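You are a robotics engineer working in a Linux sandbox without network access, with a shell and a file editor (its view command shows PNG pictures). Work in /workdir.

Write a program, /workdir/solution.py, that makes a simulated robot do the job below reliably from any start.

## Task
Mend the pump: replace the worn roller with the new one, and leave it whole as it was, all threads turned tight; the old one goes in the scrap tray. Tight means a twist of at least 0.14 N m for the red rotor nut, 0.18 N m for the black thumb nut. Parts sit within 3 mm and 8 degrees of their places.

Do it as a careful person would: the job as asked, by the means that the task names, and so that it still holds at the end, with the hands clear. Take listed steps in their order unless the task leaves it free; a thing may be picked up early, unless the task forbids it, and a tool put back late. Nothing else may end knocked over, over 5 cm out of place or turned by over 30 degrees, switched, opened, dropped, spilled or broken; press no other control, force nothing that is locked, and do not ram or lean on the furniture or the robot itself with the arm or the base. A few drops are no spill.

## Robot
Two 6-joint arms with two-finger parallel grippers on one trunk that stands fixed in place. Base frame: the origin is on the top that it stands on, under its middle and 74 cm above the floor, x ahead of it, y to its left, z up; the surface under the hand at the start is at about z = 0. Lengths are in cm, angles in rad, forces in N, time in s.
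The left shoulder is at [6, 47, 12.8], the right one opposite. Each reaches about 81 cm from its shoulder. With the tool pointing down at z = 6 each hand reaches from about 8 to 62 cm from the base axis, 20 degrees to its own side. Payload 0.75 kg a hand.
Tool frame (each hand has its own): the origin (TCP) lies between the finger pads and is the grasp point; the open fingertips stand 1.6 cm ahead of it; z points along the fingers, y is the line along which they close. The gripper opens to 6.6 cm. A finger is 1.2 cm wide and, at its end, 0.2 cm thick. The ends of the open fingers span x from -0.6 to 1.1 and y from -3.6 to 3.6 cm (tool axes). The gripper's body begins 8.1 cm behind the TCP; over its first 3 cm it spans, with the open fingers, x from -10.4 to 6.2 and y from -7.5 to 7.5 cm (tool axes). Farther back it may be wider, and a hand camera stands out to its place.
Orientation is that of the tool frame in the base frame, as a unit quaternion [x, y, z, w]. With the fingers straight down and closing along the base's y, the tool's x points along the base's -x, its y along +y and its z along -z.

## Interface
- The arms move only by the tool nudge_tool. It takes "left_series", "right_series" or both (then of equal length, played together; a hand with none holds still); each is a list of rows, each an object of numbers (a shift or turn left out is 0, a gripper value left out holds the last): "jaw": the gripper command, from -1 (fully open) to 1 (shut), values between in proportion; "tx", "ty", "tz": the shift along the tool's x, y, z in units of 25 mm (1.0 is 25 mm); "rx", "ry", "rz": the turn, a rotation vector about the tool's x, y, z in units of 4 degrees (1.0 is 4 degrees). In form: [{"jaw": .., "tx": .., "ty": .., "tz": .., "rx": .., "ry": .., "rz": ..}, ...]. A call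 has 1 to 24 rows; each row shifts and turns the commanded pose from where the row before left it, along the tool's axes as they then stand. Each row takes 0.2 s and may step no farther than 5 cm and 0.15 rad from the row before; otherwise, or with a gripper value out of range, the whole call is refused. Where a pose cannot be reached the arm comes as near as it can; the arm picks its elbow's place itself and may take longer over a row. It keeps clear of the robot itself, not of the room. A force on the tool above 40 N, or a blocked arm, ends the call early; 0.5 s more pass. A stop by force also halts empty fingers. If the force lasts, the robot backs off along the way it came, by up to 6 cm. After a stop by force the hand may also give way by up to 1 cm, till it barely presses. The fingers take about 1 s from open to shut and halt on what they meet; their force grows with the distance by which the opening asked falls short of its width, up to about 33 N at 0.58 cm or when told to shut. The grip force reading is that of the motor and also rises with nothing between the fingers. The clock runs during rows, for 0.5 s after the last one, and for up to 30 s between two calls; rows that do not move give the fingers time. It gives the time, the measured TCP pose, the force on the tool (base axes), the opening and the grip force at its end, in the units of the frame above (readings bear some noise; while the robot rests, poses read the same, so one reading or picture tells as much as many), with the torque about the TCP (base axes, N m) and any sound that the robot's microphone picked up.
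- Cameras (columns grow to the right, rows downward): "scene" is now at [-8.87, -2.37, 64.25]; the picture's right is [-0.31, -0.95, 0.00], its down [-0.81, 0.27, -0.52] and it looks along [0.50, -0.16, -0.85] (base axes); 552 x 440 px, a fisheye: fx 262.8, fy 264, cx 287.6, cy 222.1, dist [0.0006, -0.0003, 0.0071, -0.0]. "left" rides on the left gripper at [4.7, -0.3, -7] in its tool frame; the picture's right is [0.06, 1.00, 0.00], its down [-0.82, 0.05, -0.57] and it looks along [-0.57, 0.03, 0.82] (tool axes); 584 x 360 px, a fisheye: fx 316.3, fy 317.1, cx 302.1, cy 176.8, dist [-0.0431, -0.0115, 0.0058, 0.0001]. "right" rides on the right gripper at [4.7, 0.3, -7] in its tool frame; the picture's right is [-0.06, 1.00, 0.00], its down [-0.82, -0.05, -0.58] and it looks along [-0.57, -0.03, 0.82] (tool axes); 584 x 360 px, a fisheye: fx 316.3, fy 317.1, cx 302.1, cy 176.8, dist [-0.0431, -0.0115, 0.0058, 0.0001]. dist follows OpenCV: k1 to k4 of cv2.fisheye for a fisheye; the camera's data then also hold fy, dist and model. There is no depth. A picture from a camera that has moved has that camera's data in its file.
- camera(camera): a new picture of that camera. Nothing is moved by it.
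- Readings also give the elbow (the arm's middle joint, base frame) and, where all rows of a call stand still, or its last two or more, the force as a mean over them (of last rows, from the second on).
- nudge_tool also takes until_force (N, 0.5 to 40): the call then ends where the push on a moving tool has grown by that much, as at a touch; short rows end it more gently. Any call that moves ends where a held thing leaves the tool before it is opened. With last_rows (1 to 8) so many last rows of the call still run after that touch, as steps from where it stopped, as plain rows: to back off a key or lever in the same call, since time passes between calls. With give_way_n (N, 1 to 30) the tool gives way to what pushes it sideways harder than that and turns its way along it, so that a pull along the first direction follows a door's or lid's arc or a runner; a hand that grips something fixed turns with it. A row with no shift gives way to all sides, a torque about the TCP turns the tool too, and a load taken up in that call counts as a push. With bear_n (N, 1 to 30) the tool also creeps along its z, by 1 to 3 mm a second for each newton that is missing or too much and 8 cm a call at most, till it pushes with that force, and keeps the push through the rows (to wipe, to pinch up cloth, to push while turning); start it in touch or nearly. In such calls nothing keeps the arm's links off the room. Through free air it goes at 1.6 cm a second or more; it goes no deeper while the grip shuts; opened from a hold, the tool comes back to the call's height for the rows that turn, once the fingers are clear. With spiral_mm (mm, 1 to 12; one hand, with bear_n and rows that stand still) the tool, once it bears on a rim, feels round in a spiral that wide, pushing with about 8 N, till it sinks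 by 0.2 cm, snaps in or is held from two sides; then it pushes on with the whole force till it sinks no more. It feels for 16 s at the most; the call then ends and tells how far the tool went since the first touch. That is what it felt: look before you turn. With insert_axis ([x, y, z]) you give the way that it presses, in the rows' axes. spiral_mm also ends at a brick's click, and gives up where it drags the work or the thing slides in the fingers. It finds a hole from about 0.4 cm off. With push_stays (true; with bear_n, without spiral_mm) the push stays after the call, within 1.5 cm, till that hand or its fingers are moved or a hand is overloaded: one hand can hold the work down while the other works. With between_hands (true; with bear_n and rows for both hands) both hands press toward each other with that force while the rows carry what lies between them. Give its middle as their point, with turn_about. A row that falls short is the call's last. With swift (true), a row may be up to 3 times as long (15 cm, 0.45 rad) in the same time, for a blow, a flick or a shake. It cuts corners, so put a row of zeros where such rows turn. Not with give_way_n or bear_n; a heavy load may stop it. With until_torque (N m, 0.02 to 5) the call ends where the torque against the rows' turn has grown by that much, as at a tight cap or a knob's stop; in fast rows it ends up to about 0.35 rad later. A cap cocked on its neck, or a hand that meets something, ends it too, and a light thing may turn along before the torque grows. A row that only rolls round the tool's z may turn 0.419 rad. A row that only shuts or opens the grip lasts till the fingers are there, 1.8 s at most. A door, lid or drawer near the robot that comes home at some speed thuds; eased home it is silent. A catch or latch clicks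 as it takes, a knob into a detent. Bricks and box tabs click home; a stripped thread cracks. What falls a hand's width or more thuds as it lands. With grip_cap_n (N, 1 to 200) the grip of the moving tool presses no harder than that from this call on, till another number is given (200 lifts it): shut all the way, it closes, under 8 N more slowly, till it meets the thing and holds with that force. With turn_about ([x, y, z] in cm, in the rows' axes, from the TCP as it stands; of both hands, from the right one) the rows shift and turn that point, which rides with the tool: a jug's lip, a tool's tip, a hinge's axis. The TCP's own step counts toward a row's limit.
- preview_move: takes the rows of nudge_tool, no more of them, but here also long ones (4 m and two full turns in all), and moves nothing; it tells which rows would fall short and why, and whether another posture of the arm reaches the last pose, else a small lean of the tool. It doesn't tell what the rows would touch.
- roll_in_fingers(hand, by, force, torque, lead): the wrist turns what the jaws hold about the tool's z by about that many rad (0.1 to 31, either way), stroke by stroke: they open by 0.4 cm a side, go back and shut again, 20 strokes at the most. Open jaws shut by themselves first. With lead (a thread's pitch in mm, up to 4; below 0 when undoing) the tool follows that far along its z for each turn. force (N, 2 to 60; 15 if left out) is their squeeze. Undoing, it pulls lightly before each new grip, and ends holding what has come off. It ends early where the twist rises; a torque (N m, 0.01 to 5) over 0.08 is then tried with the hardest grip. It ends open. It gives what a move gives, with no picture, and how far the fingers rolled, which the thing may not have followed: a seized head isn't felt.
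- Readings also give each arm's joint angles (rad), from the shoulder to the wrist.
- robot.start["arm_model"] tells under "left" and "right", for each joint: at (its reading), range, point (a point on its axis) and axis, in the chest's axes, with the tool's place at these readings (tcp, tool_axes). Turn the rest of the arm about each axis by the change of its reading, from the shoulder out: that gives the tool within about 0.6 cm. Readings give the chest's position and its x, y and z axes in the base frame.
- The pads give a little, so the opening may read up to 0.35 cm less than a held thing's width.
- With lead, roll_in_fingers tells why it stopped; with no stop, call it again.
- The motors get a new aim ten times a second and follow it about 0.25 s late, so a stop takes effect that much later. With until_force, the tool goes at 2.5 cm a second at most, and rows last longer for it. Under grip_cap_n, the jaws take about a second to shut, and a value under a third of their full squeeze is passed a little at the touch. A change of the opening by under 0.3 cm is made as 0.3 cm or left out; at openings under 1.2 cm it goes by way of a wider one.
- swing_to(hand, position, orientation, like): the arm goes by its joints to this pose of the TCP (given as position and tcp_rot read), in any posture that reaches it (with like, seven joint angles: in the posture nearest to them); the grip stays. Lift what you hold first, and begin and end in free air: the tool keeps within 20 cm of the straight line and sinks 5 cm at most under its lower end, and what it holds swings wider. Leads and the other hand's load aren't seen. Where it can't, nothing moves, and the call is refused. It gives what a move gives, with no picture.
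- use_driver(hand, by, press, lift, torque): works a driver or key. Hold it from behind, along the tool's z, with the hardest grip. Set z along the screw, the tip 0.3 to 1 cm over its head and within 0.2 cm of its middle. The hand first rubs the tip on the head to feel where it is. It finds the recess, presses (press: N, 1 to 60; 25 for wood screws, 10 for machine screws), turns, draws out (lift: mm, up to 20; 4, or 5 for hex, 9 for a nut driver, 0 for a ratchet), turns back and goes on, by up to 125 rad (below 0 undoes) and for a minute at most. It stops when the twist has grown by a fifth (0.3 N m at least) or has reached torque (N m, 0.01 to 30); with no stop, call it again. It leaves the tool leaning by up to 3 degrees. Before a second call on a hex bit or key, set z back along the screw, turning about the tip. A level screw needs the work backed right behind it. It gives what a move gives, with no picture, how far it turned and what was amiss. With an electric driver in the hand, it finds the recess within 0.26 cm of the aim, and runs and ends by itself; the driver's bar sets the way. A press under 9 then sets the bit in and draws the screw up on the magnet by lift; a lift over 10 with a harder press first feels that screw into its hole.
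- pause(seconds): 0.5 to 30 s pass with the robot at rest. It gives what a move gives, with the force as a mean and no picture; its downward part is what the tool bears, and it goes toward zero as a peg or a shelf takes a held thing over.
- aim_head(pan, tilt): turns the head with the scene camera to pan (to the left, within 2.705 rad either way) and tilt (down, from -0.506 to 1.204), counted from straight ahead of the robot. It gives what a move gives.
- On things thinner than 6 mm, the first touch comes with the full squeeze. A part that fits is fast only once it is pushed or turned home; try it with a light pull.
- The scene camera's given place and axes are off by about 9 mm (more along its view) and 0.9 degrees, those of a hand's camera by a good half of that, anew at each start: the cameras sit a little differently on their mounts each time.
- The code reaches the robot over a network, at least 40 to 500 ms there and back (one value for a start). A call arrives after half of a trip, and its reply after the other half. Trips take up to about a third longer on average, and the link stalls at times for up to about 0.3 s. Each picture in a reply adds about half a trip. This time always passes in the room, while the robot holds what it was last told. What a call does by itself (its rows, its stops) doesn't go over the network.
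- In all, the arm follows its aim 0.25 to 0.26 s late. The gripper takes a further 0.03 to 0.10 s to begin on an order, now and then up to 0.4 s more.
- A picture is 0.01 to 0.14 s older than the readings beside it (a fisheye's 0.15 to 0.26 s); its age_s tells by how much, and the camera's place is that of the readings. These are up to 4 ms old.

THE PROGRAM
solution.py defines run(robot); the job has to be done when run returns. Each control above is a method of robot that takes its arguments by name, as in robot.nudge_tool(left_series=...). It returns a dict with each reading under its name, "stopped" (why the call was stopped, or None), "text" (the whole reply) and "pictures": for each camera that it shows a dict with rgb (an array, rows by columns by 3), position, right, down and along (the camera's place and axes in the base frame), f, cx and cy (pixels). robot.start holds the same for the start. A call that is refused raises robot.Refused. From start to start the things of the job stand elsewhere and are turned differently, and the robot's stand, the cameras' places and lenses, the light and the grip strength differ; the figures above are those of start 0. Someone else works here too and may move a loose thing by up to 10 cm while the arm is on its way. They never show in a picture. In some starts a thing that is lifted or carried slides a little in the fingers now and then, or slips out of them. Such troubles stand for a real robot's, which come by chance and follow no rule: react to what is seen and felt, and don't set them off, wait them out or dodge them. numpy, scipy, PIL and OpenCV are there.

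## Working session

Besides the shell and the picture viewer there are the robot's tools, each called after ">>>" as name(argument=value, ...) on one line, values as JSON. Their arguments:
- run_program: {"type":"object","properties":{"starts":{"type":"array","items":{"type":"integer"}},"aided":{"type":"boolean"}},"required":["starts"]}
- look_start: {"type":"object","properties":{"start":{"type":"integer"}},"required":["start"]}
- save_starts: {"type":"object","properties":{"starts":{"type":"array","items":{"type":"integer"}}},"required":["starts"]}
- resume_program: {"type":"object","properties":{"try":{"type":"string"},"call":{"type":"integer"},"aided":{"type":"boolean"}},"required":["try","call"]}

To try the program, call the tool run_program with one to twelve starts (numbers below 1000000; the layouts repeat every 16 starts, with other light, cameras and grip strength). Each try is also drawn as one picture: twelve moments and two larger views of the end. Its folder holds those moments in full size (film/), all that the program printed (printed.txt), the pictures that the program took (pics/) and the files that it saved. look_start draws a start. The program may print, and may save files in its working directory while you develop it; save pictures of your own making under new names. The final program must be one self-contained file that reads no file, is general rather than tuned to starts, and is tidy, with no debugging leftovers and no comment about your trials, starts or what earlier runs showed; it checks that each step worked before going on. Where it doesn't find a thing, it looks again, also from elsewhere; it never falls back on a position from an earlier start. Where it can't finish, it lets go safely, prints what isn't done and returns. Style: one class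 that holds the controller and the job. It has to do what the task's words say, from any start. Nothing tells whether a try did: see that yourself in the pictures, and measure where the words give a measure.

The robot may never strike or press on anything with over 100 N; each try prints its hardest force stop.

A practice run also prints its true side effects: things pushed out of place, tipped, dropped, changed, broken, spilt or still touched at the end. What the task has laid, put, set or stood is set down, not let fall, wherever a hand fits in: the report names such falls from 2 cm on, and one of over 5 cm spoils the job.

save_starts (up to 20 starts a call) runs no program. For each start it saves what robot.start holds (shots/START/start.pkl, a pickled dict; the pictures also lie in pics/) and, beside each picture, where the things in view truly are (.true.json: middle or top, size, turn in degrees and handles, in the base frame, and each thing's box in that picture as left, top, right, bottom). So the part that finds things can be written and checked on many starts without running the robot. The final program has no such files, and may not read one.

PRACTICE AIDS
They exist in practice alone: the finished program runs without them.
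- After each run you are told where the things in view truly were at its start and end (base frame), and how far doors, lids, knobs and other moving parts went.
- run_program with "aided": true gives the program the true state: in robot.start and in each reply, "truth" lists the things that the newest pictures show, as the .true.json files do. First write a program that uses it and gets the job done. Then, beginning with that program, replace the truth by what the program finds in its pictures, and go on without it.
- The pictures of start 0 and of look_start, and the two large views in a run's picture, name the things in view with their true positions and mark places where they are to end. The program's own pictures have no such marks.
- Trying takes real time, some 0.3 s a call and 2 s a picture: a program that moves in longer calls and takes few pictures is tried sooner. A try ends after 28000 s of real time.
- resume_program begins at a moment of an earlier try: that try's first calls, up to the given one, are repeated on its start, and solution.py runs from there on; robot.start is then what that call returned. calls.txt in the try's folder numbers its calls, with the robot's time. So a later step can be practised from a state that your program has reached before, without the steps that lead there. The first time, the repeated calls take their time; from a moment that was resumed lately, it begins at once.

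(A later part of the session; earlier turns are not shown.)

```bash
cd /workdir && wc -l src/*.py && cat src/a_geom.py src/b_vision.py
```

```text
  147 src/a_geom.py
  383 src/b_vision.py
  123 src/c_parts.py
  424 src/d_ctrl.py
  673 src/e_job.py
 1750 total
"""Mends the dosing pump: takes it apart, swaps the worn roller for the new one, builds it up again.

Lengths are in cm. Unless said otherwise a pose is a 4 x 4 matrix in the pump's frame, whose origin
lies on the bench under the rotor, with y along the guard and z up. The arms' readings are some
degrees off, so the hand cameras keep measuring the pump, and a filter learns each arm's errors.
"""
from types import SimpleNamespace

import cv2
import numpy as np
from scipy.ndimage import binary_fill_holes
from scipy.spatial.transform import Rotation

HANDS = ("left", "right")
UP = np.array([0.0, 0.0, 1.0])


# ---------------------------------------------------------------- poses and kinematics

def rot(vector):
    return cv2.Rodrigues(np.array(vector, float))[0]


def rotvec(matrix):
    return Rotation.from_matrix(matrix).as_rotvec()


def pose(place=(0, 0, 0), turn=(0, 0, 0)):
    """A pose from a place and a rotation vector or matrix."""
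    result = np.eye(4)
    result[:3, :3] = turn if np.ndim(turn) == 2 else rot(turn)
    result[:3, 3] = place
    return result


def twist(step):
    return pose(step[:3], step[3:])


def untwist(frame):
    return np.r_[frame[:3, 3], rotvec(frame[:3, :3])]


def inv(frame):
    return pose(-frame[:3, :3].T @ frame[:3, 3], frame[:3, :3].T)


def apply(frame, points):
    return np.asarray(points, float) @ frame[:3, :3].T + frame[:3, 3]


def lowest(frame, points):
    return apply(frame, points)[:, 2].min()


def shifted(frame, offset):
    return pose(offset) @ frame


def raised(frame, height):
    return shifted(frame, UP * height)


def gap(start, goal):
    """The shift and the turn that lead from one pose to another, in the outer axes."""
    return np.r_[goal[:3, 3] - start[:3, 3], rotvec(goal[:3, :3] @ start[:3, :3].T)]


def moved(frame, step):
    return pose(frame[:3, 3] + step[:3], rot(step[3:]) @ frame[:3, :3])


def rolled(tool, angle):
    return tool @ pose(turn=UP * angle)


def pointing_down(place, yaw=0.0, lean=0.0):
    """A tool pose. At yaw 0 the camera faces ahead; lean tips the fingers away from the camera."""
    return pose(place, rot(UP * yaw) @ rot([0, -lean, 0]) @ np.diag([-1.0, 1.0, -1.0]))


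def yaw_of(tool):
    return np.arctan2(-tool[0, 1], tool[1, 1])


def heading(frame):
    return np.arctan2(frame[1, 0] - frame[0, 1], frame[0, 0] + frame[1, 1])


def tilt(frame):
    return np.arccos(np.clip(frame[2, 2], -1, 1))


def apart(first, second):
    return np.linalg.norm(first[:2, 3] - second[:2, 3])


def scatter(*sizes):
    """The covariance of a twist with these standard deviations."""
    return np.diag(sizes) ** 2


def wrapped(angle, period=2 * np.pi):
    return (angle + period / 2) % period - period / 2


def unit(vectors):
    return vectors / (np.linalg.norm(vectors, axis=-1, keepdims=True) + 1e-12)


JOINTS = [0, 1, 3, 4, 5, 6]


def make_chain(model, chest):
    tool = Rotation.from_matrix(np.array(model["tool_axes"]).T).as_matrix()
    return SimpleNamespace(
        zero=np.array(model["at"])[JOINTS], limits=np.array(model["range"])[JOINTS],
        points=np.array(model["point"])[JOINTS] + chest, axes=unit(np.array(model["axis"])[JOINTS]),
        tool=pose(np.array(model["tcp"]) + chest, tool), sense=np.sign(tool[:, 2] @ model["axis"][6]))


def forward(chain, angles):
    """The tool's pose in the base frame and its Jacobian."""
    turn, shift, axes, points = np.eye(3), np.zeros(3), [], []
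    for axis, point, angle in zip(chain.axes, chain.points, angles - chain.zero):
        axes.append(turn @ axis)
        points.append(turn @ point + shift)
        turn = turn @ rot(axis * angle)
        shift = points[-1] - turn @ point
    tool = pose(shift, turn) @ chain.tool
    return tool, np.vstack([np.cross(axes, tool[:3, 3] - np.array(points)).T, np.transpose(axes)])


def inverse(chain, goal, angles, least_bend=0.24):
    """Joint angles near the given ones for a pose, elbow up, and by how much they miss it."""
    weights = np.array([1, 1, 1, 20, 20, 20])
    low = np.r_[np.maximum(chain.limits[:5, 0], [-9, -9, least_bend, -9, -9]), -9]
    high = np.r_[chain.limits[:5, 1], 9]
    for _ in range(40):
        tool, jacobian = forward(chain, angles)
        error, jacobian = weights * gap(tool, goal), weights[:, None] * jacobian
        if np.linalg.norm(error) < 1e-3:
            break
        step = jacobian.T @ np.linalg.solve(jacobian @ jacobian.T + 0.05 * np.eye(6), error)
        angles = np.clip(angles + step * min(1, 0.4 / np.abs(step).max()), low, high)
    return angles, np.linalg.norm(error)


# ---------------------------------------------------------------- pictures

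def make_view(picture):
    axes = np.array([picture["right"], picture["down"], picture["along"]]).T
    rgb = np.asarray(picture["rgb"], np.float32)
    return SimpleNamespace(
        rgb=cv2.GaussianBlur(rgb, (0, 0), 0.7), hidden=np.zeros(rgb.shape[:2], np.uint8),
        given=pose(picture["position"], Rotation.from_matrix(axes).as_matrix()),
        focal=np.array([picture["f"], picture["fy"]]), centre=np.array([picture["cx"], picture["cy"]]),
        lens=np.r_[np.array(picture["dist"])[::-1], 1.0])


def project(view, points):
    """Pixels of points in the camera's frame."""
    side = np.maximum(np.hypot(points[..., 0], points[..., 1]), 1e-9)
    angle = np.arctan2(side, points[..., 2])
    bent = angle * np.polyval(view.lens, np.minimum(angle, 1.5) ** 2)
    return points[..., :2] * (bent / side)[..., None] * view.focal + view.centre


def rays(view, pixels):
    """Directions of pixels in the camera's frame."""
    flat = (np.asarray(pixels, float) - view.centre) / view.focal
    bent = np.maximum(np.linalg.norm(flat, axis=-1), 1e-9)
    angle = bent
    for _ in range(8):
        angle = bent / np.polyval(view.lens, angle ** 2)
    return np.concatenate([flat * (np.sin(angle) / bent)[..., None], np.cos(angle)[..., None]], -1)


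def pixels_of(view, points):
    return project(view, apply(inv(view.camera), points))


def at_height(view, pixels, height):
    way = rays(view, pixels) @ view.camera[:3, :3].T
    return view.camera[:3, 3] + way * ((height - view.camera[2, 3]) / np.minimum(way[..., 2:], -1e-3))


def sample(image, pixels):
    grid = np.asarray(pixels, np.float32).reshape(len(pixels), -1, 2)
    values = cv2.remap(image, grid[..., 0], grid[..., 1], cv2.INTER_LINEAR, borderMode=cv2.BORDER_REPLICATE)
    return values.reshape(pixels.shape[:-1] + image.shape[2:])


def in_sight(view, pixels):
    height, width = view.hidden.shape
    inside = (pixels > 4).all(-1) & (pixels < [width - 5, height - 5]).all(-1)
    return inside & (sample(view.hidden, pixels) == 0)


def hide(view, points):
    """Marks the hull of some points (camera frame) as covered."""
    pixels = np.clip(project(view, points), -2000, 2000)
    hull = cv2.convexHull(np.round(pixels).astype(np.int32))
    cv2.fillPoly(view.hidden, [hull], 255)
    cv2.polylines(view.hidden, [hull], True, 255, 7)


def without(view, solids, place=np.eye(4)):
    """The same picture with these solids marked as covered."""
    view = SimpleNamespace(**{**vars(view), "hidden": view.hidden.copy()})
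    for solid in solids:
        hide(view, apply(inv(view.camera) @ place, corners([solid])))
    return view


# What tells a part from its surroundings: weights of the shares of red, green and blue, and of brightness.
CUES = {"amber": (3, 0, -3, 0), "steel": (8, 0, -8, 0), "blue": (-2, -2, 4, 0), "red": (3, -3, 0, 0),
        "not red": (-3, 3, 0, 0), "light": (0, 0, 0, 1), "dark": (0, 0, 0, -1)}


def contrast(colour, inner, outer):
    """How well two colours suit the inside and the outside of an edge."""
    if colour == "any":
        return np.linalg.norm(np.log((inner + 10) / (outer + 10)), axis=-1)
    totals = inner.sum(-1, keepdims=True) + 30, outer.sum(-1, keepdims=True) + 30
    return np.concatenate([inner / totals[0] - outer / totals[1], np.log(totals[0] / totals[1])], -1) @ CUES[colour]


# ---------------------------------------------------------------- shapes and their outlines

def slab(half, corner, bottom, top, colour=None, at=(0, 0), **details):
    """An upright prism with round corners; one without a colour only hides what lies behind it.

    weight is how far its outline is trusted, bevel the radius of its top edge, and an arc (half an
    angle) makes a cylinder a piece of a wall 1 cm thick.
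    """
    return SimpleNamespace(**{"weight": 1.0, "bevel": 0.0, "arc": None, **details}, half=np.array(half, float),
                           corner=corner, bottom=bottom, top=top, colour=colour, at=np.array(at, float))


def cylinder(radius, bottom, top, colour=None, at=(0, 0), **details):
    return slab((radius, radius), radius, bottom, top, colour, at, **details)


def set_at(solids, place, trust=1.0):
    return [SimpleNamespace(**{**vars(solid), "at": solid.at + place[:2], "bottom": solid.bottom + place[2],
                               "top": solid.top + place[2], "weight": solid.weight * trust}) for solid in solids]


def rim(solid):
    """Points round a solid's plan, and their outward normals."""
    core = solid.half - solid.corner
    count = 8 if core.any() else int(np.clip(8 * solid.corner + 2, 3, 12)) * 4
    angles = ((np.arange(count) + 0.5) * 2 / count - 1) * (solid.arc or np.pi)
    normals = [np.c_[np.cos(angles), np.sin(angles)]]
    points = [normals[0] * solid.corner + np.sign(normals[0]) * core]
    for axis in np.flatnonzero(core):
        along = np.linspace(-1, 1, int(4.5 * core[axis]) + 2)[:, None] * core * np.eye(2)[axis]
        for normal in (np.eye(2)[1 - axis], -np.eye(2)[1 - axis]):
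            points.append(along + normal * solid.half)
            normals.append(np.tile(normal, (len(along), 1)))
    return np.vstack(points) + solid.at, np.vstack(normals)


def corners(solids):
    plans = [(rim(solid)[0], z) for solid in solids for z in (solid.bottom, solid.top)]
    return np.vstack([np.c_[plan, np.full(len(plan), z)] for plan, z in plans])


def plan_distance(solid, points):
    offsets = points[..., :2] - solid.at
    beyond = np.linalg.norm(np.maximum(np.abs(offsets) - (solid.half - solid.corner), 0), axis=-1) - solid.corner
    if solid.arc is None:
        return beyond
    bearing = np.abs(np.arctan2(offsets[..., 1], offsets[..., 0]))
    return np.maximum(np.abs(beyond + 0.5) - 0.5, (bearing - solid.arc) * solid.corner)


def distance(solid, points):
    return np.maximum(plan_distance(solid, points), np.maximum(points[:, 2] - solid.top, solid.bottom - points[:, 2]))


def covers(solid, eye, points):
    """Whether a solid stands between the eye and each point."""
    if solid.top - solid.bottom < 0.1:
        return np.zeros(len(points), bool)
    way = points - eye
    drop = np.where(np.abs(way[:, 2:]) < 1e-6, 1e-6, way[:, 2:])
    ends = np.clip(np.sort((np.array([solid.bottom + 0.03, solid.top - 0.03]) - eye[2]) / drop, axis=1), 0, 1)
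    parts = ends[:, :1] + (ends[:, 1:] - ends[:, :1]) * np.linspace(0, 1, 14)
    near = plan_distance(solid, eye + parts[..., None] * way[:, None]).min(1) < 0.08
    return near & (ends[:, 1] > ends[:, 0])


def silhouette(solid, eye):
    """Points on a solid's outline, with their tangents and outward directions."""
    plan, normals = rim(solid)
    facing = ((eye[:2] - plan) * normals).sum(1) > 0
    upper, lower = facing != (eye[2] > solid.top), (facing != (eye[2] < solid.bottom)) & (not solid.bevel)
    if solid.top == solid.bottom:
        upper, lower = np.ones(len(plan), bool), np.zeros(len(plan), bool)
    rows = np.r_[np.flatnonzero(upper), np.flatnonzero(lower)]
    side = np.repeat([1.0, -1.0], [upper.sum(), lower.sum()])
    points = np.c_[plan[rows], np.where(side > 0, solid.top, solid.bottom)]
    tangents = np.c_[-normals[rows, 1], normals[rows, 0], 0 * side]
    diagonal = np.c_[normals[rows], side * (solid.top > solid.bottom)]
    outward = unit(np.cross(tangents, points - eye))
    outward *= np.sign((outward * diagonal).sum(1))[:, None]
    points += solid.bevel * (outward - diagonal)
    away = np.linalg.norm(eye[:2] - solid.at)
    if np.all(solid.half == solid.corner) and not solid.arc and solid.top - solid.bottom > 1 and away > solid.corner + 0.5:
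        heights = np.arange(solid.bottom + 0.25, solid.top - 0.2, max(0.2, (solid.top - solid.bottom) / 14))
        for angle in np.arctan2(*(eye[:2] - solid.at)[::-1]) + np.array([-1, 1]) * np.arccos(solid.corner / away):
            normal = np.array([np.cos(angle), np.sin(angle), 0])
            points = np.vstack([points, np.r_[solid.at, 0] + solid.corner * normal + heights[:, None] * UP])
            tangents = np.vstack([tangents, np.tile(UP, (len(heights), 1))])
            outward = np.vstack([outward, np.tile(normal, (len(heights), 1))])
    return points, tangents, outward


def outline(solids, eye):
    """The visible outline of solids: points, tangents, outward directions, colours and weights."""
    found = []
    for solid in solids:
        if solid.colour:
            points, tangents, outward = silhouette(solid, eye)
            each = np.ones(len(points))
            found.append((points, tangents, outward, np.full(len(points), solid.colour), solid.weight * each,
                          len(found) * each))
    *columns, owners = [np.concatenate(column) for column in zip(*found)]
    seen = np.ones(len(owners), bool)
    for index, solid in enumerate(sorted(solids, key=lambda solid: not solid.colour)):
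        seen &= (owners == index) | ~covers(solid, eye, columns[0])
    return [column[seen] for column in columns]


FINGER_TIP = np.array([[0.83, 0.0, 1.608], [-0.144, -0.011, 1.591]])
FINGER_INNER_EDGE = np.array([FINGER_TIP[1], [-2.193, 0.565, -4.0]])
FINGER_OUTER_EDGE = np.array([[0.83, 0.205, 1.608], [1.653, 1.98, -2.5]])


def on_finger(points, side, opening):
    return (np.asarray(points) + [0, opening / 2, 0]) * [1, side, 1]


def finger_outline(opening):
    found = []
    for side in (-1, 1):
        for ends, parts, outward in ((FINGER_TIP, np.linspace(0.2, 0.8, 6), [0, -1, 1]),
                                     (FINGER_INNER_EDGE, np.linspace(0.05, 1, 24), [-1, -1, 0]),
                                     (FINGER_OUTER_EDGE, np.linspace(0.08, 0.85, 20), [1, 1, 1])):
            start, end = on_finger(ends, side, opening)
            each = np.ones((len(parts), 1))
            found.append((start + parts[:, None] * (end - start), each * (end - start),
                          each * outward * [1, side, 1], np.full(len(parts), "dark"), each[:, 0]))
    return [np.concatenate(column) for column in zip(*found)]


# ---------------------------------------------------------------- fitting outlines to pictures

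def lay_out(view, edges, placed):
    """Pixels and outward normals of an outline whose frame is placed so in the camera's."""
    points, tangents, outward = edges[:3]
    pixels, along, out = (project(view, apply(placed, points + 0.01 * step)) for step in (0, tangents, outward))
    normals = unit((along - pixels)[:, ::-1] * [1, -1])
    return pixels, normals * np.sign((normals * (out - pixels)).sum(1))[:, None]


def seek_edges(view, pixels, normals, colours, reach):
    """How far along each normal the part's colour ends, and whether it does within reach."""
    steps = np.arange(-reach - 3, reach + 3.1, 0.5)
    line = pixels[:, None] + steps[:, None] * normals[:, None]
    across = (normals[:, ::-1] * [1, -1])[:, None]
    rgb = sum(sample(view.rgb, line + side * across) for side in (-1.2, 0, 1.2)) / 3
    slope = np.linalg.norm(rgb[:, 6:-4] - rgb[:, 4:-6], axis=-1)
    fall, steps = np.zeros((len(pixels), len(steps) - 12)), steps[6:-6]
    for colour in set(colours):
        fall[colours == colour] = contrast(colour, rgb[colours == colour, 1:-11], rgb[colours == colour, 11:-1])
    before, here, after = slope[:, :-2], slope[:, 1:-1], slope[:, 2:]
    score = ((here >= before) & (here > after) & (fall > 0.15)) * np.minimum(fall, 0.8) * np.sqrt(here)
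    score = score * np.exp(-(steps / reach) ** 2)
    offsets = steps + 0.25 * (before - after) / np.minimum(before - 2 * here + after, -1e-6)
    return offsets[np.arange(len(pixels)), score.argmax(1)], score.max(1) > 0


def agreement(view, edges, pixels, normals):
    """How well each of several layouts (second axis) of an outline lies on its colours."""
    score = 0
    for colour in set(edges[3]):
        mine = edges[3] == colour
        inner, outer = (sample(view.rgb, pixels[mine] + side * normals[mine]) for side in (-2, 2))
        fall = np.clip(contrast(colour, inner, outer), 0, 0.5) * (sample(view.hidden, pixels[mine]) == 0)
        score = score + edges[4][mine] @ fall
    return score


def slide(view, edges, placed, span):
    """The rays to an outline's middle, as expected and where it lies best within span pixels."""
    pixels, normals = lay_out(view, edges, placed)
    shifts = np.mgrid[-span:span + 1:2, -span:span + 1:2].reshape(2, -1).T
    score = agreement(view, edges, pixels[:, None] + shifts, normals[:, None])
    middle = np.median(pixels, 0)
    return rays(view, middle), rays(view, middle + shifts[np.argmax(score)])


def fit(view, edges_from, expected, spread, start=None, reaches=(8, 5, 3, 2)):
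    """Fits a frame's pose in the camera's to the picture.

    edges_from gives the frame's outline from an eye; expected and spread (a covariance of a twist in
    that frame) are what is known beforehand. The result's share is the part of the outline that fits.
    """
    placed = expected if start is None else start
    known = np.linalg.inv(spread)
    result = SimpleNamespace(placed=expected, spread=spread, count=0, share=0.0)
    for reach in reaches:
        edges = edges_from(inv(placed)[:3, 3])
        pixels, normals = lay_out(view, edges, placed)
        seen = np.flatnonzero(in_sight(view, pixels))
        if len(seen) < 8:
            return result
        offsets, found = seek_edges(view, pixels[seen], normals[seen], edges[3][seen], reach)
        used = seen[found]
        points, normals = edges[0][used], normals[used]
        targets = pixels[used] + offsets[found, None] * normals
        for _ in range(4):
            now = project(view, apply(placed, points))
            misses = ((targets - now) * normals).sum(1)
            slopes = np.stack([((project(view, apply(placed, points + step)) - now) * normals).sum(1) * 1e4
                               for step in np.eye(3) * 1e-4], 1)
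            jacobian = np.c_[slopes, np.cross(points, slopes)]
            weights = edges[4][used] / (1 + edges[4][used] * (misses / max(0.7, reach / 3)) ** 2) ** 2
            information = known + jacobian.T @ (weights[:, None] * jacobian)
            pull = jacobian.T @ (weights * misses) + known @ untwist(inv(placed) @ expected)
            placed = placed @ twist(np.linalg.solve(information, pull))
    good = edges[4][used] * misses ** 2 < 1.2
    result = SimpleNamespace(placed=placed, spread=np.linalg.inv(information), count=int(good.sum()),
                             share=good.sum() / len(seen))
    result.debug = (pixels[seen], pixels[used][good])  # DEV
    return result


def match(view, solids, expected, spread, span=0, starts=()):
    """Fits a part's pose in the pump's frame, from the expected one and from other likely starts."""
    to_camera, fits, axes = inv(view.camera), [], np.kron(np.eye(2), expected[:3, :3])
    spread = axes.T @ spread @ axes
    for start in [expected, *starts]:
        start = to_camera @ start
        if span:
            before, after = slide(view, outline(solids, inv(start)[:3, 3]), start, span)
            start = shifted(start, np.linalg.norm(start[:3, 3]) * (after - before))
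        fits.append(fit(view, lambda eye: outline(solids, eye), to_camera @ expected, spread, start, (6, 4, 3, 2)))
    best = max(fits, key=lambda found: found.count)
    best.place = view.camera @ best.placed
    return best


# ---------------------------------------------------------------- the bench seen from above

CELL = 0.25
GRID = np.stack(np.meshgrid(np.arange(-34, 26, CELL), np.arange(-42, 42, CELL), indexing="ij"), -1)
BENCH_RGB = np.array([95.0, 120.0, 143.0])


def grown(mask, cells):
    return cv2.dilate(mask.astype(np.uint8), np.ones((3, 3), np.uint8), iterations=cells) > 0


def hulls(mask):
    result = np.zeros(mask.shape, np.uint8)
    for contour in cv2.findContours(mask.astype(np.uint8), cv2.RETR_EXTERNAL, cv2.CHAIN_APPROX_SIMPLE)[0]:
        cv2.fillConvexPoly(result, cv2.convexHull(contour), 1)
    return result > 0


def bench_map(view, height):
    """Masks over GRID, at this height, of what is in sight and of the colours there."""
    points = apply(inv(view.camera), np.dstack([GRID, np.full(GRID.shape[:2], height)]))
    pixels = project(view, points)
    seen = in_sight(view, pixels) & (points[..., 2] > 0.4 * np.linalg.norm(points, axis=-1))
    rgb = sample(view.rgb, pixels)
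    lit = rgb[seen & (GRID[..., 0] < 14) & (rgb.sum(-1) > 150) & (rgb[..., 2] > 1.12 * rgb[..., 0])]
    if len(lit) > 200:
        rgb = rgb * BENCH_RGB / np.median(lit, 0)
    total = rgb.sum(-1) + 30
    cold, warm, light = (rgb[..., 2] - rgb[..., 0]) / total, (rgb[..., 0] - rgb[..., 1]) / total, total / 388
    masks = {"bench": (cold > 0.07) & (cold < 0.22) & (light > 0.35), "black": (light < 0.5) & (np.abs(cold) < 0.07),
             "red": warm > 0.24, "blue": cold > 0.27, "white": (np.abs(cold) < 0.06) & (light > 0.7),
             "amber": (cold < -0.1) & (cold > -0.34) & (warm < 0.2), "yellow": (cold < -0.34) & (warm < 0.22),
             "brown": (cold < -0.1) & (cold > -0.38) & (warm > 0.09) & (warm < 0.24), "seen": seen}
    nuts = ~grown(~grown(masks["black"] | masks["red"], 4), 4)
    masks["white"] &= ~grown(nuts, 1)
    masks["brown"] &= ~grown(masks["red"], 3)
    masks["yellow"] = ~grown(~hulls(grown(masks["yellow"] & seen, 2)), 2)
    return {name: mask & seen for name, mask in masks.items()}


def patches(masks, colour, area, anywhere=False):
    """The poses of patches of a colour that have about this area, with y along their length.

    Unless they may be anywhere, white and black ones need bare bench around them.
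    """
    mask = grown(~grown(~binary_fill_holes(grown(masks[colour], 2)), 3), 1)
    count, labels = cv2.connectedComponents(mask.astype(np.uint8))
    found = []
    for label in range(1, count):
        patch = labels == label
        if not 0.3 < patch.sum() * CELL ** 2 / area < 3.2:
            continue
        spreads, axes = np.linalg.eigh(np.cov(GRID[patch].T))
        around = grown(patch, 6) & ~grown(patch, 3)
        alone = masks["bench"][around].sum() >= 0.3 * masks["seen"][around].sum()
        if spreads[1] < 0.4 * area + 0.5 and (alone or anywhere or colour not in ("white", "black")):
            found.append(pose([*GRID[patch].mean(0), 0], UP * np.arctan2(-axes[0, 1], axes[1, 1])))
    return found


def leaflet_foot(masks):
    """The pose of the leaflet's foot behind the pump, with x toward its back."""
    pale = masks["seen"] & ~masks["bench"] & ~masks["yellow"]
    behind = np.ones(GRID.shape[:2], bool)
    for cells in range(3, 24):
        behind &= np.roll(pale, -cells, 0)
    points = GRID[masks["bench"] & behind & np.roll(masks["white"], -4, 0) & (GRID[..., 0] > 5) & (GRID[..., 0] < 20)]
    if len(points) < 20:
        return None
    lines = [(slope, x) for slope in np.linspace(-0.3, 0.3, 31) for x in np.arange(5, 20, 0.25)]
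    near = [np.abs(points[:, 0] - x - slope * points[:, 1]) < 0.5 for slope, x in lines]
    points = points[max(near, key=np.sum)]
    slope, x = np.polyfit(points[:, 1], points[:, 0], 1)
    return pose([x, 0, 0], -UP * np.arctan(slope))
```

```bash
cd /workdir && cat src/c_parts.py
```

```text
# ---------------------------------------------------------------- the pump and its parts

POSTS = (np.array([0.0, 6.0]), np.array([0.0, -6.0]))
PIN_CIRCLE = 1.9
PINS = [PIN_CIRCLE * np.array([np.cos(angle), np.sin(angle)]) for angle in np.arange(4) * np.pi / 2]
FRAME = [slab((5.5, 7.5), 0.25, -0.25, 5.0, "steel", weight=0.4, bevel=0.25),
         slab((1.2, 9.9), 0.1, 0.0, 0.4), cylinder(4.0, 5.0, 8.4, "dark", arc=0.98, weight=0.5),
         cylinder(2.8, 5.0, 6.2), cylinder(2.75, 6.2, 8.4), cylinder(0.3, 8.4, 10.3, "any", weight=0.5, bevel=0.1)]
for post in POSTS:
    FRAME += [cylinder(0.7, 5.0, 11.3, at=post), cylinder(0.3, 11.3, 13.1, "any", post, weight=0.5, bevel=0.1)]
TRAY_HALF = np.array([4.1, 5.3])
TRAY_WALLS = [slab(TRAY_HALF * (1 - axis) + 0.5, 0.5, 0.0, 2.8, at=side * axis * TRAY_HALF)
              for axis in np.eye(2) for side in (-1, 1)]
TRAY_FLOOR = 0.4
THREAD = 0.6
PITCH = 0.1
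ANY_YAW = np.radians(np.arange(-180, 180, 15))


def make_part(name, solids, colour, width, seat, **details):
    """A part, with its origin under its middle.

    It first meets its pin entry above where it comes to rest. The TCP takes it grip above its origin and ahead
    beyond its axis. It looks the same when turned by period (0 if round), and is then gripped at one
    of yaws. After a fall it may lie tipped by any of tips. A nut is tight from the twist tight on.
    """
    return SimpleNamespace(**{"ahead": 0.0, "period": 0.0, "yaws": ANY_YAW, "tips": (), "tight": None, **details},
                           name=name, solids=solids, colour=colour, width=width, seat=pose(seat), place=pose(seat),
                           height=max(solid.top for solid in solids), middle=(solids[0].bottom + solids[0].top) / 2,
                           area=3.3 * np.prod(solids[0].half), state="fitted")


def make_nut(name, colour, seat, tight):
    head, insert = ("red", "not red") if colour == "red" else ("dark", "light")
    solids = [cylinder(1.33, 0.6, 1.8, head, weight=0.12), cylinder(0.8, 0.0, 0.6, "any", weight=0.5),
              cylinder(0.8, 1.8, 1.8, insert), cylinder(0.31, 1.8, 1.8, "dark", weight=0.5),
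              cylinder(0.31, 0.0, 0.0, "dark", weight=0.5)]
    return make_part(name, solids, colour, 2.7, seat, entry=0.4, grip=2.25, tips=np.radians([45, 90, 180]), tight=tight)


def make_roller(name, colour):
    solids = [cylinder(0.85, 0.03, 2.14, "any"), cylinder(0.82, 2.2, 2.2, "any", weight=0.5),
              cylinder(0.35, 2.12, 2.12, "dark", weight=0.3)]
    return make_part(name, solids, colour, 1.7, (0, 0, 6.2), entry=2.9, grip=2.5, ahead=0.25, tips=np.radians([90]))


def make_parts():
    parts = [make_nut("left thumb nut", "black", (*POSTS[0], 12.1), 0.18),
             make_nut("right thumb nut", "black", (*POSTS[1], 12.1), 0.18),
             make_part("guard", [slab((2.69, 7.49), 0.8, 0.0, 0.78, "amber")], "amber", 5.4, (0, 0, 11.3),
                       entry=1.8, grip=1.6, ahead=0.2, period=np.pi, yaws=np.radians([-90, 90])),
             make_nut("rotor nut", "red", (0, 0, 9.3), 0.14),
             make_part("disc", [cylinder(2.71, 0.0, 0.8, "blue")], "blue", 5.4, (0, 0, 8.5),
                       entry=1.8, grip=1.75, ahead=0.2, period=np.pi / 2, yaws=np.radians([-135, -45, 45, 135])),
             make_roller("worn roller", "brown"), make_roller("new roller", "white")]
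    parts[-1].state, parts[-1].place = "loose", None
    return {part.name: part for part in parts}


def match_part(view, part, guess, spread, span=8, starts=()):
    """Fits a part's pose. The guard's long sides fit anywhere along it, so its ends are sought too."""
    along = [guess @ pose([0, step, 0]) for step in np.linspace(-3.15, 3.15, 10)] * (part.name == "guard")
    return match(view, part.solids, guess, spread, span, [*starts, *along])


def tipped(part, spot, tip):
    """The pose of a part that rests on a spot, tipped by this angle about the spot's y axis."""
    turned = pose(turn=[0, tip, 0]) @ pose(-UP * part.middle)
    return spot @ raised(turned, -lowest(turned, corners(part.solids)))


def spot_under(part, place):
    return pose([*apply(place, UP * part.middle)[:2], lowest(place, corners(part.solids))], UP * yaw_of(place))


def grasp_at(part, place, yaw, lean=0.0):
    """The tool's pose to take a part, with the yaw counted from the part's."""
    behind = part.grip - part.middle if tilt(place) < 0.3 else 1.0
    tool = pointing_down(apply(place, UP * part.middle), yaw_of(place) + yaw, lean) @ pose([-part.ahead, 0, -behind])
    return raised(tool, max(lowest(place, corners(part.solids)) - lowest(tool, FINGER_TIP), 0))


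def askew(grasp):
    """The angle between a held part's axis and the fingers."""
    return np.pi - tilt(grasp)


def rotor_solids(bare=None):
    """The rollers and pins in the rotor's frame; one pin may be bare."""
    solids = [cylinder(0.75, 6.2, 8.5), cylinder(0.3, 8.5, 10.3)]
    for index, pin in enumerate(PINS):
        solids.append(cylinder(0.2, 9.1, 9.1, "any", pin, weight=0.5))
        if index == bare:
            solids.append(cylinder(0.28, 6.2, 9.0, "any", pin))
        else:
            solids += [cylinder(0.85, 6.2, 8.4, at=pin), cylinder(0.28, 8.4, 9.0, at=pin),
                       cylinder(0.85, 8.4, 8.4, "any", pin, weight=0.5), cylinder(0.43, 8.4, 8.4, "any", pin, weight=0.5)]
    return solids


def hole_yaw(view, disc):
    """By how much, within an eighth of a turn, the pin holes are turned from a disc's axes."""
    angles = np.arange(120) * 2 * np.pi / 120
    rings = np.stack([np.c_[radius * np.cos(angles), radius * np.sin(angles), np.full(120, 0.8)]
                      for radius in PIN_CIRCLE + np.linspace(-0.25, 0.25, 7)], 1)
    colours = np.log(sample(view.rgb, pixels_of(view, apply(disc, rings))) + 10)
    face = np.median(colours[(np.arange(120)[:, None] + np.arange(-9, 10)) % 120], axis=1)
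    holes = np.clip(np.linalg.norm(colours - face, axis=-1) - 0.25, 0, 0.15).sum(1)
    return np.angle(holes @ np.exp(4j * angles)) / 4


def gripper_points(opening):
    """Points on the fingers, the gripper's body, its bracket and the wrist, in the tool's frame."""
    points = [[x, side * min(opening / 2 + y, 7.5), 1.6 - back] for side in (-1, 1) for back in (0, 1, 2, 3.5, 5, 7)
              for x in (-0.2 - 0.37 * back, 0.9 + 0.3 * back) for y in (0.1 * back, 0.3 + 0.6 * back)]
    for z in (-8.1, -11.0):
        points += [[x, y, z] for x in np.linspace(-4, 6.2, 7) for y in np.linspace(-7.5, 7.5, 9)]
        points += [[x, y, z] for x in np.linspace(-10.4, -5.5, 4) for y in np.linspace(-4, 4, 5)]
    points += [[x, y, -6.0] for x in (3.2, 6.2) for y in (-2, 0, 2)]
    points += [[5 * np.cos(angle), 5 * np.sin(angle), z] for angle in np.arange(8) * np.pi / 4 for z in (-15, -19, -23)]
    return np.array(points)
```

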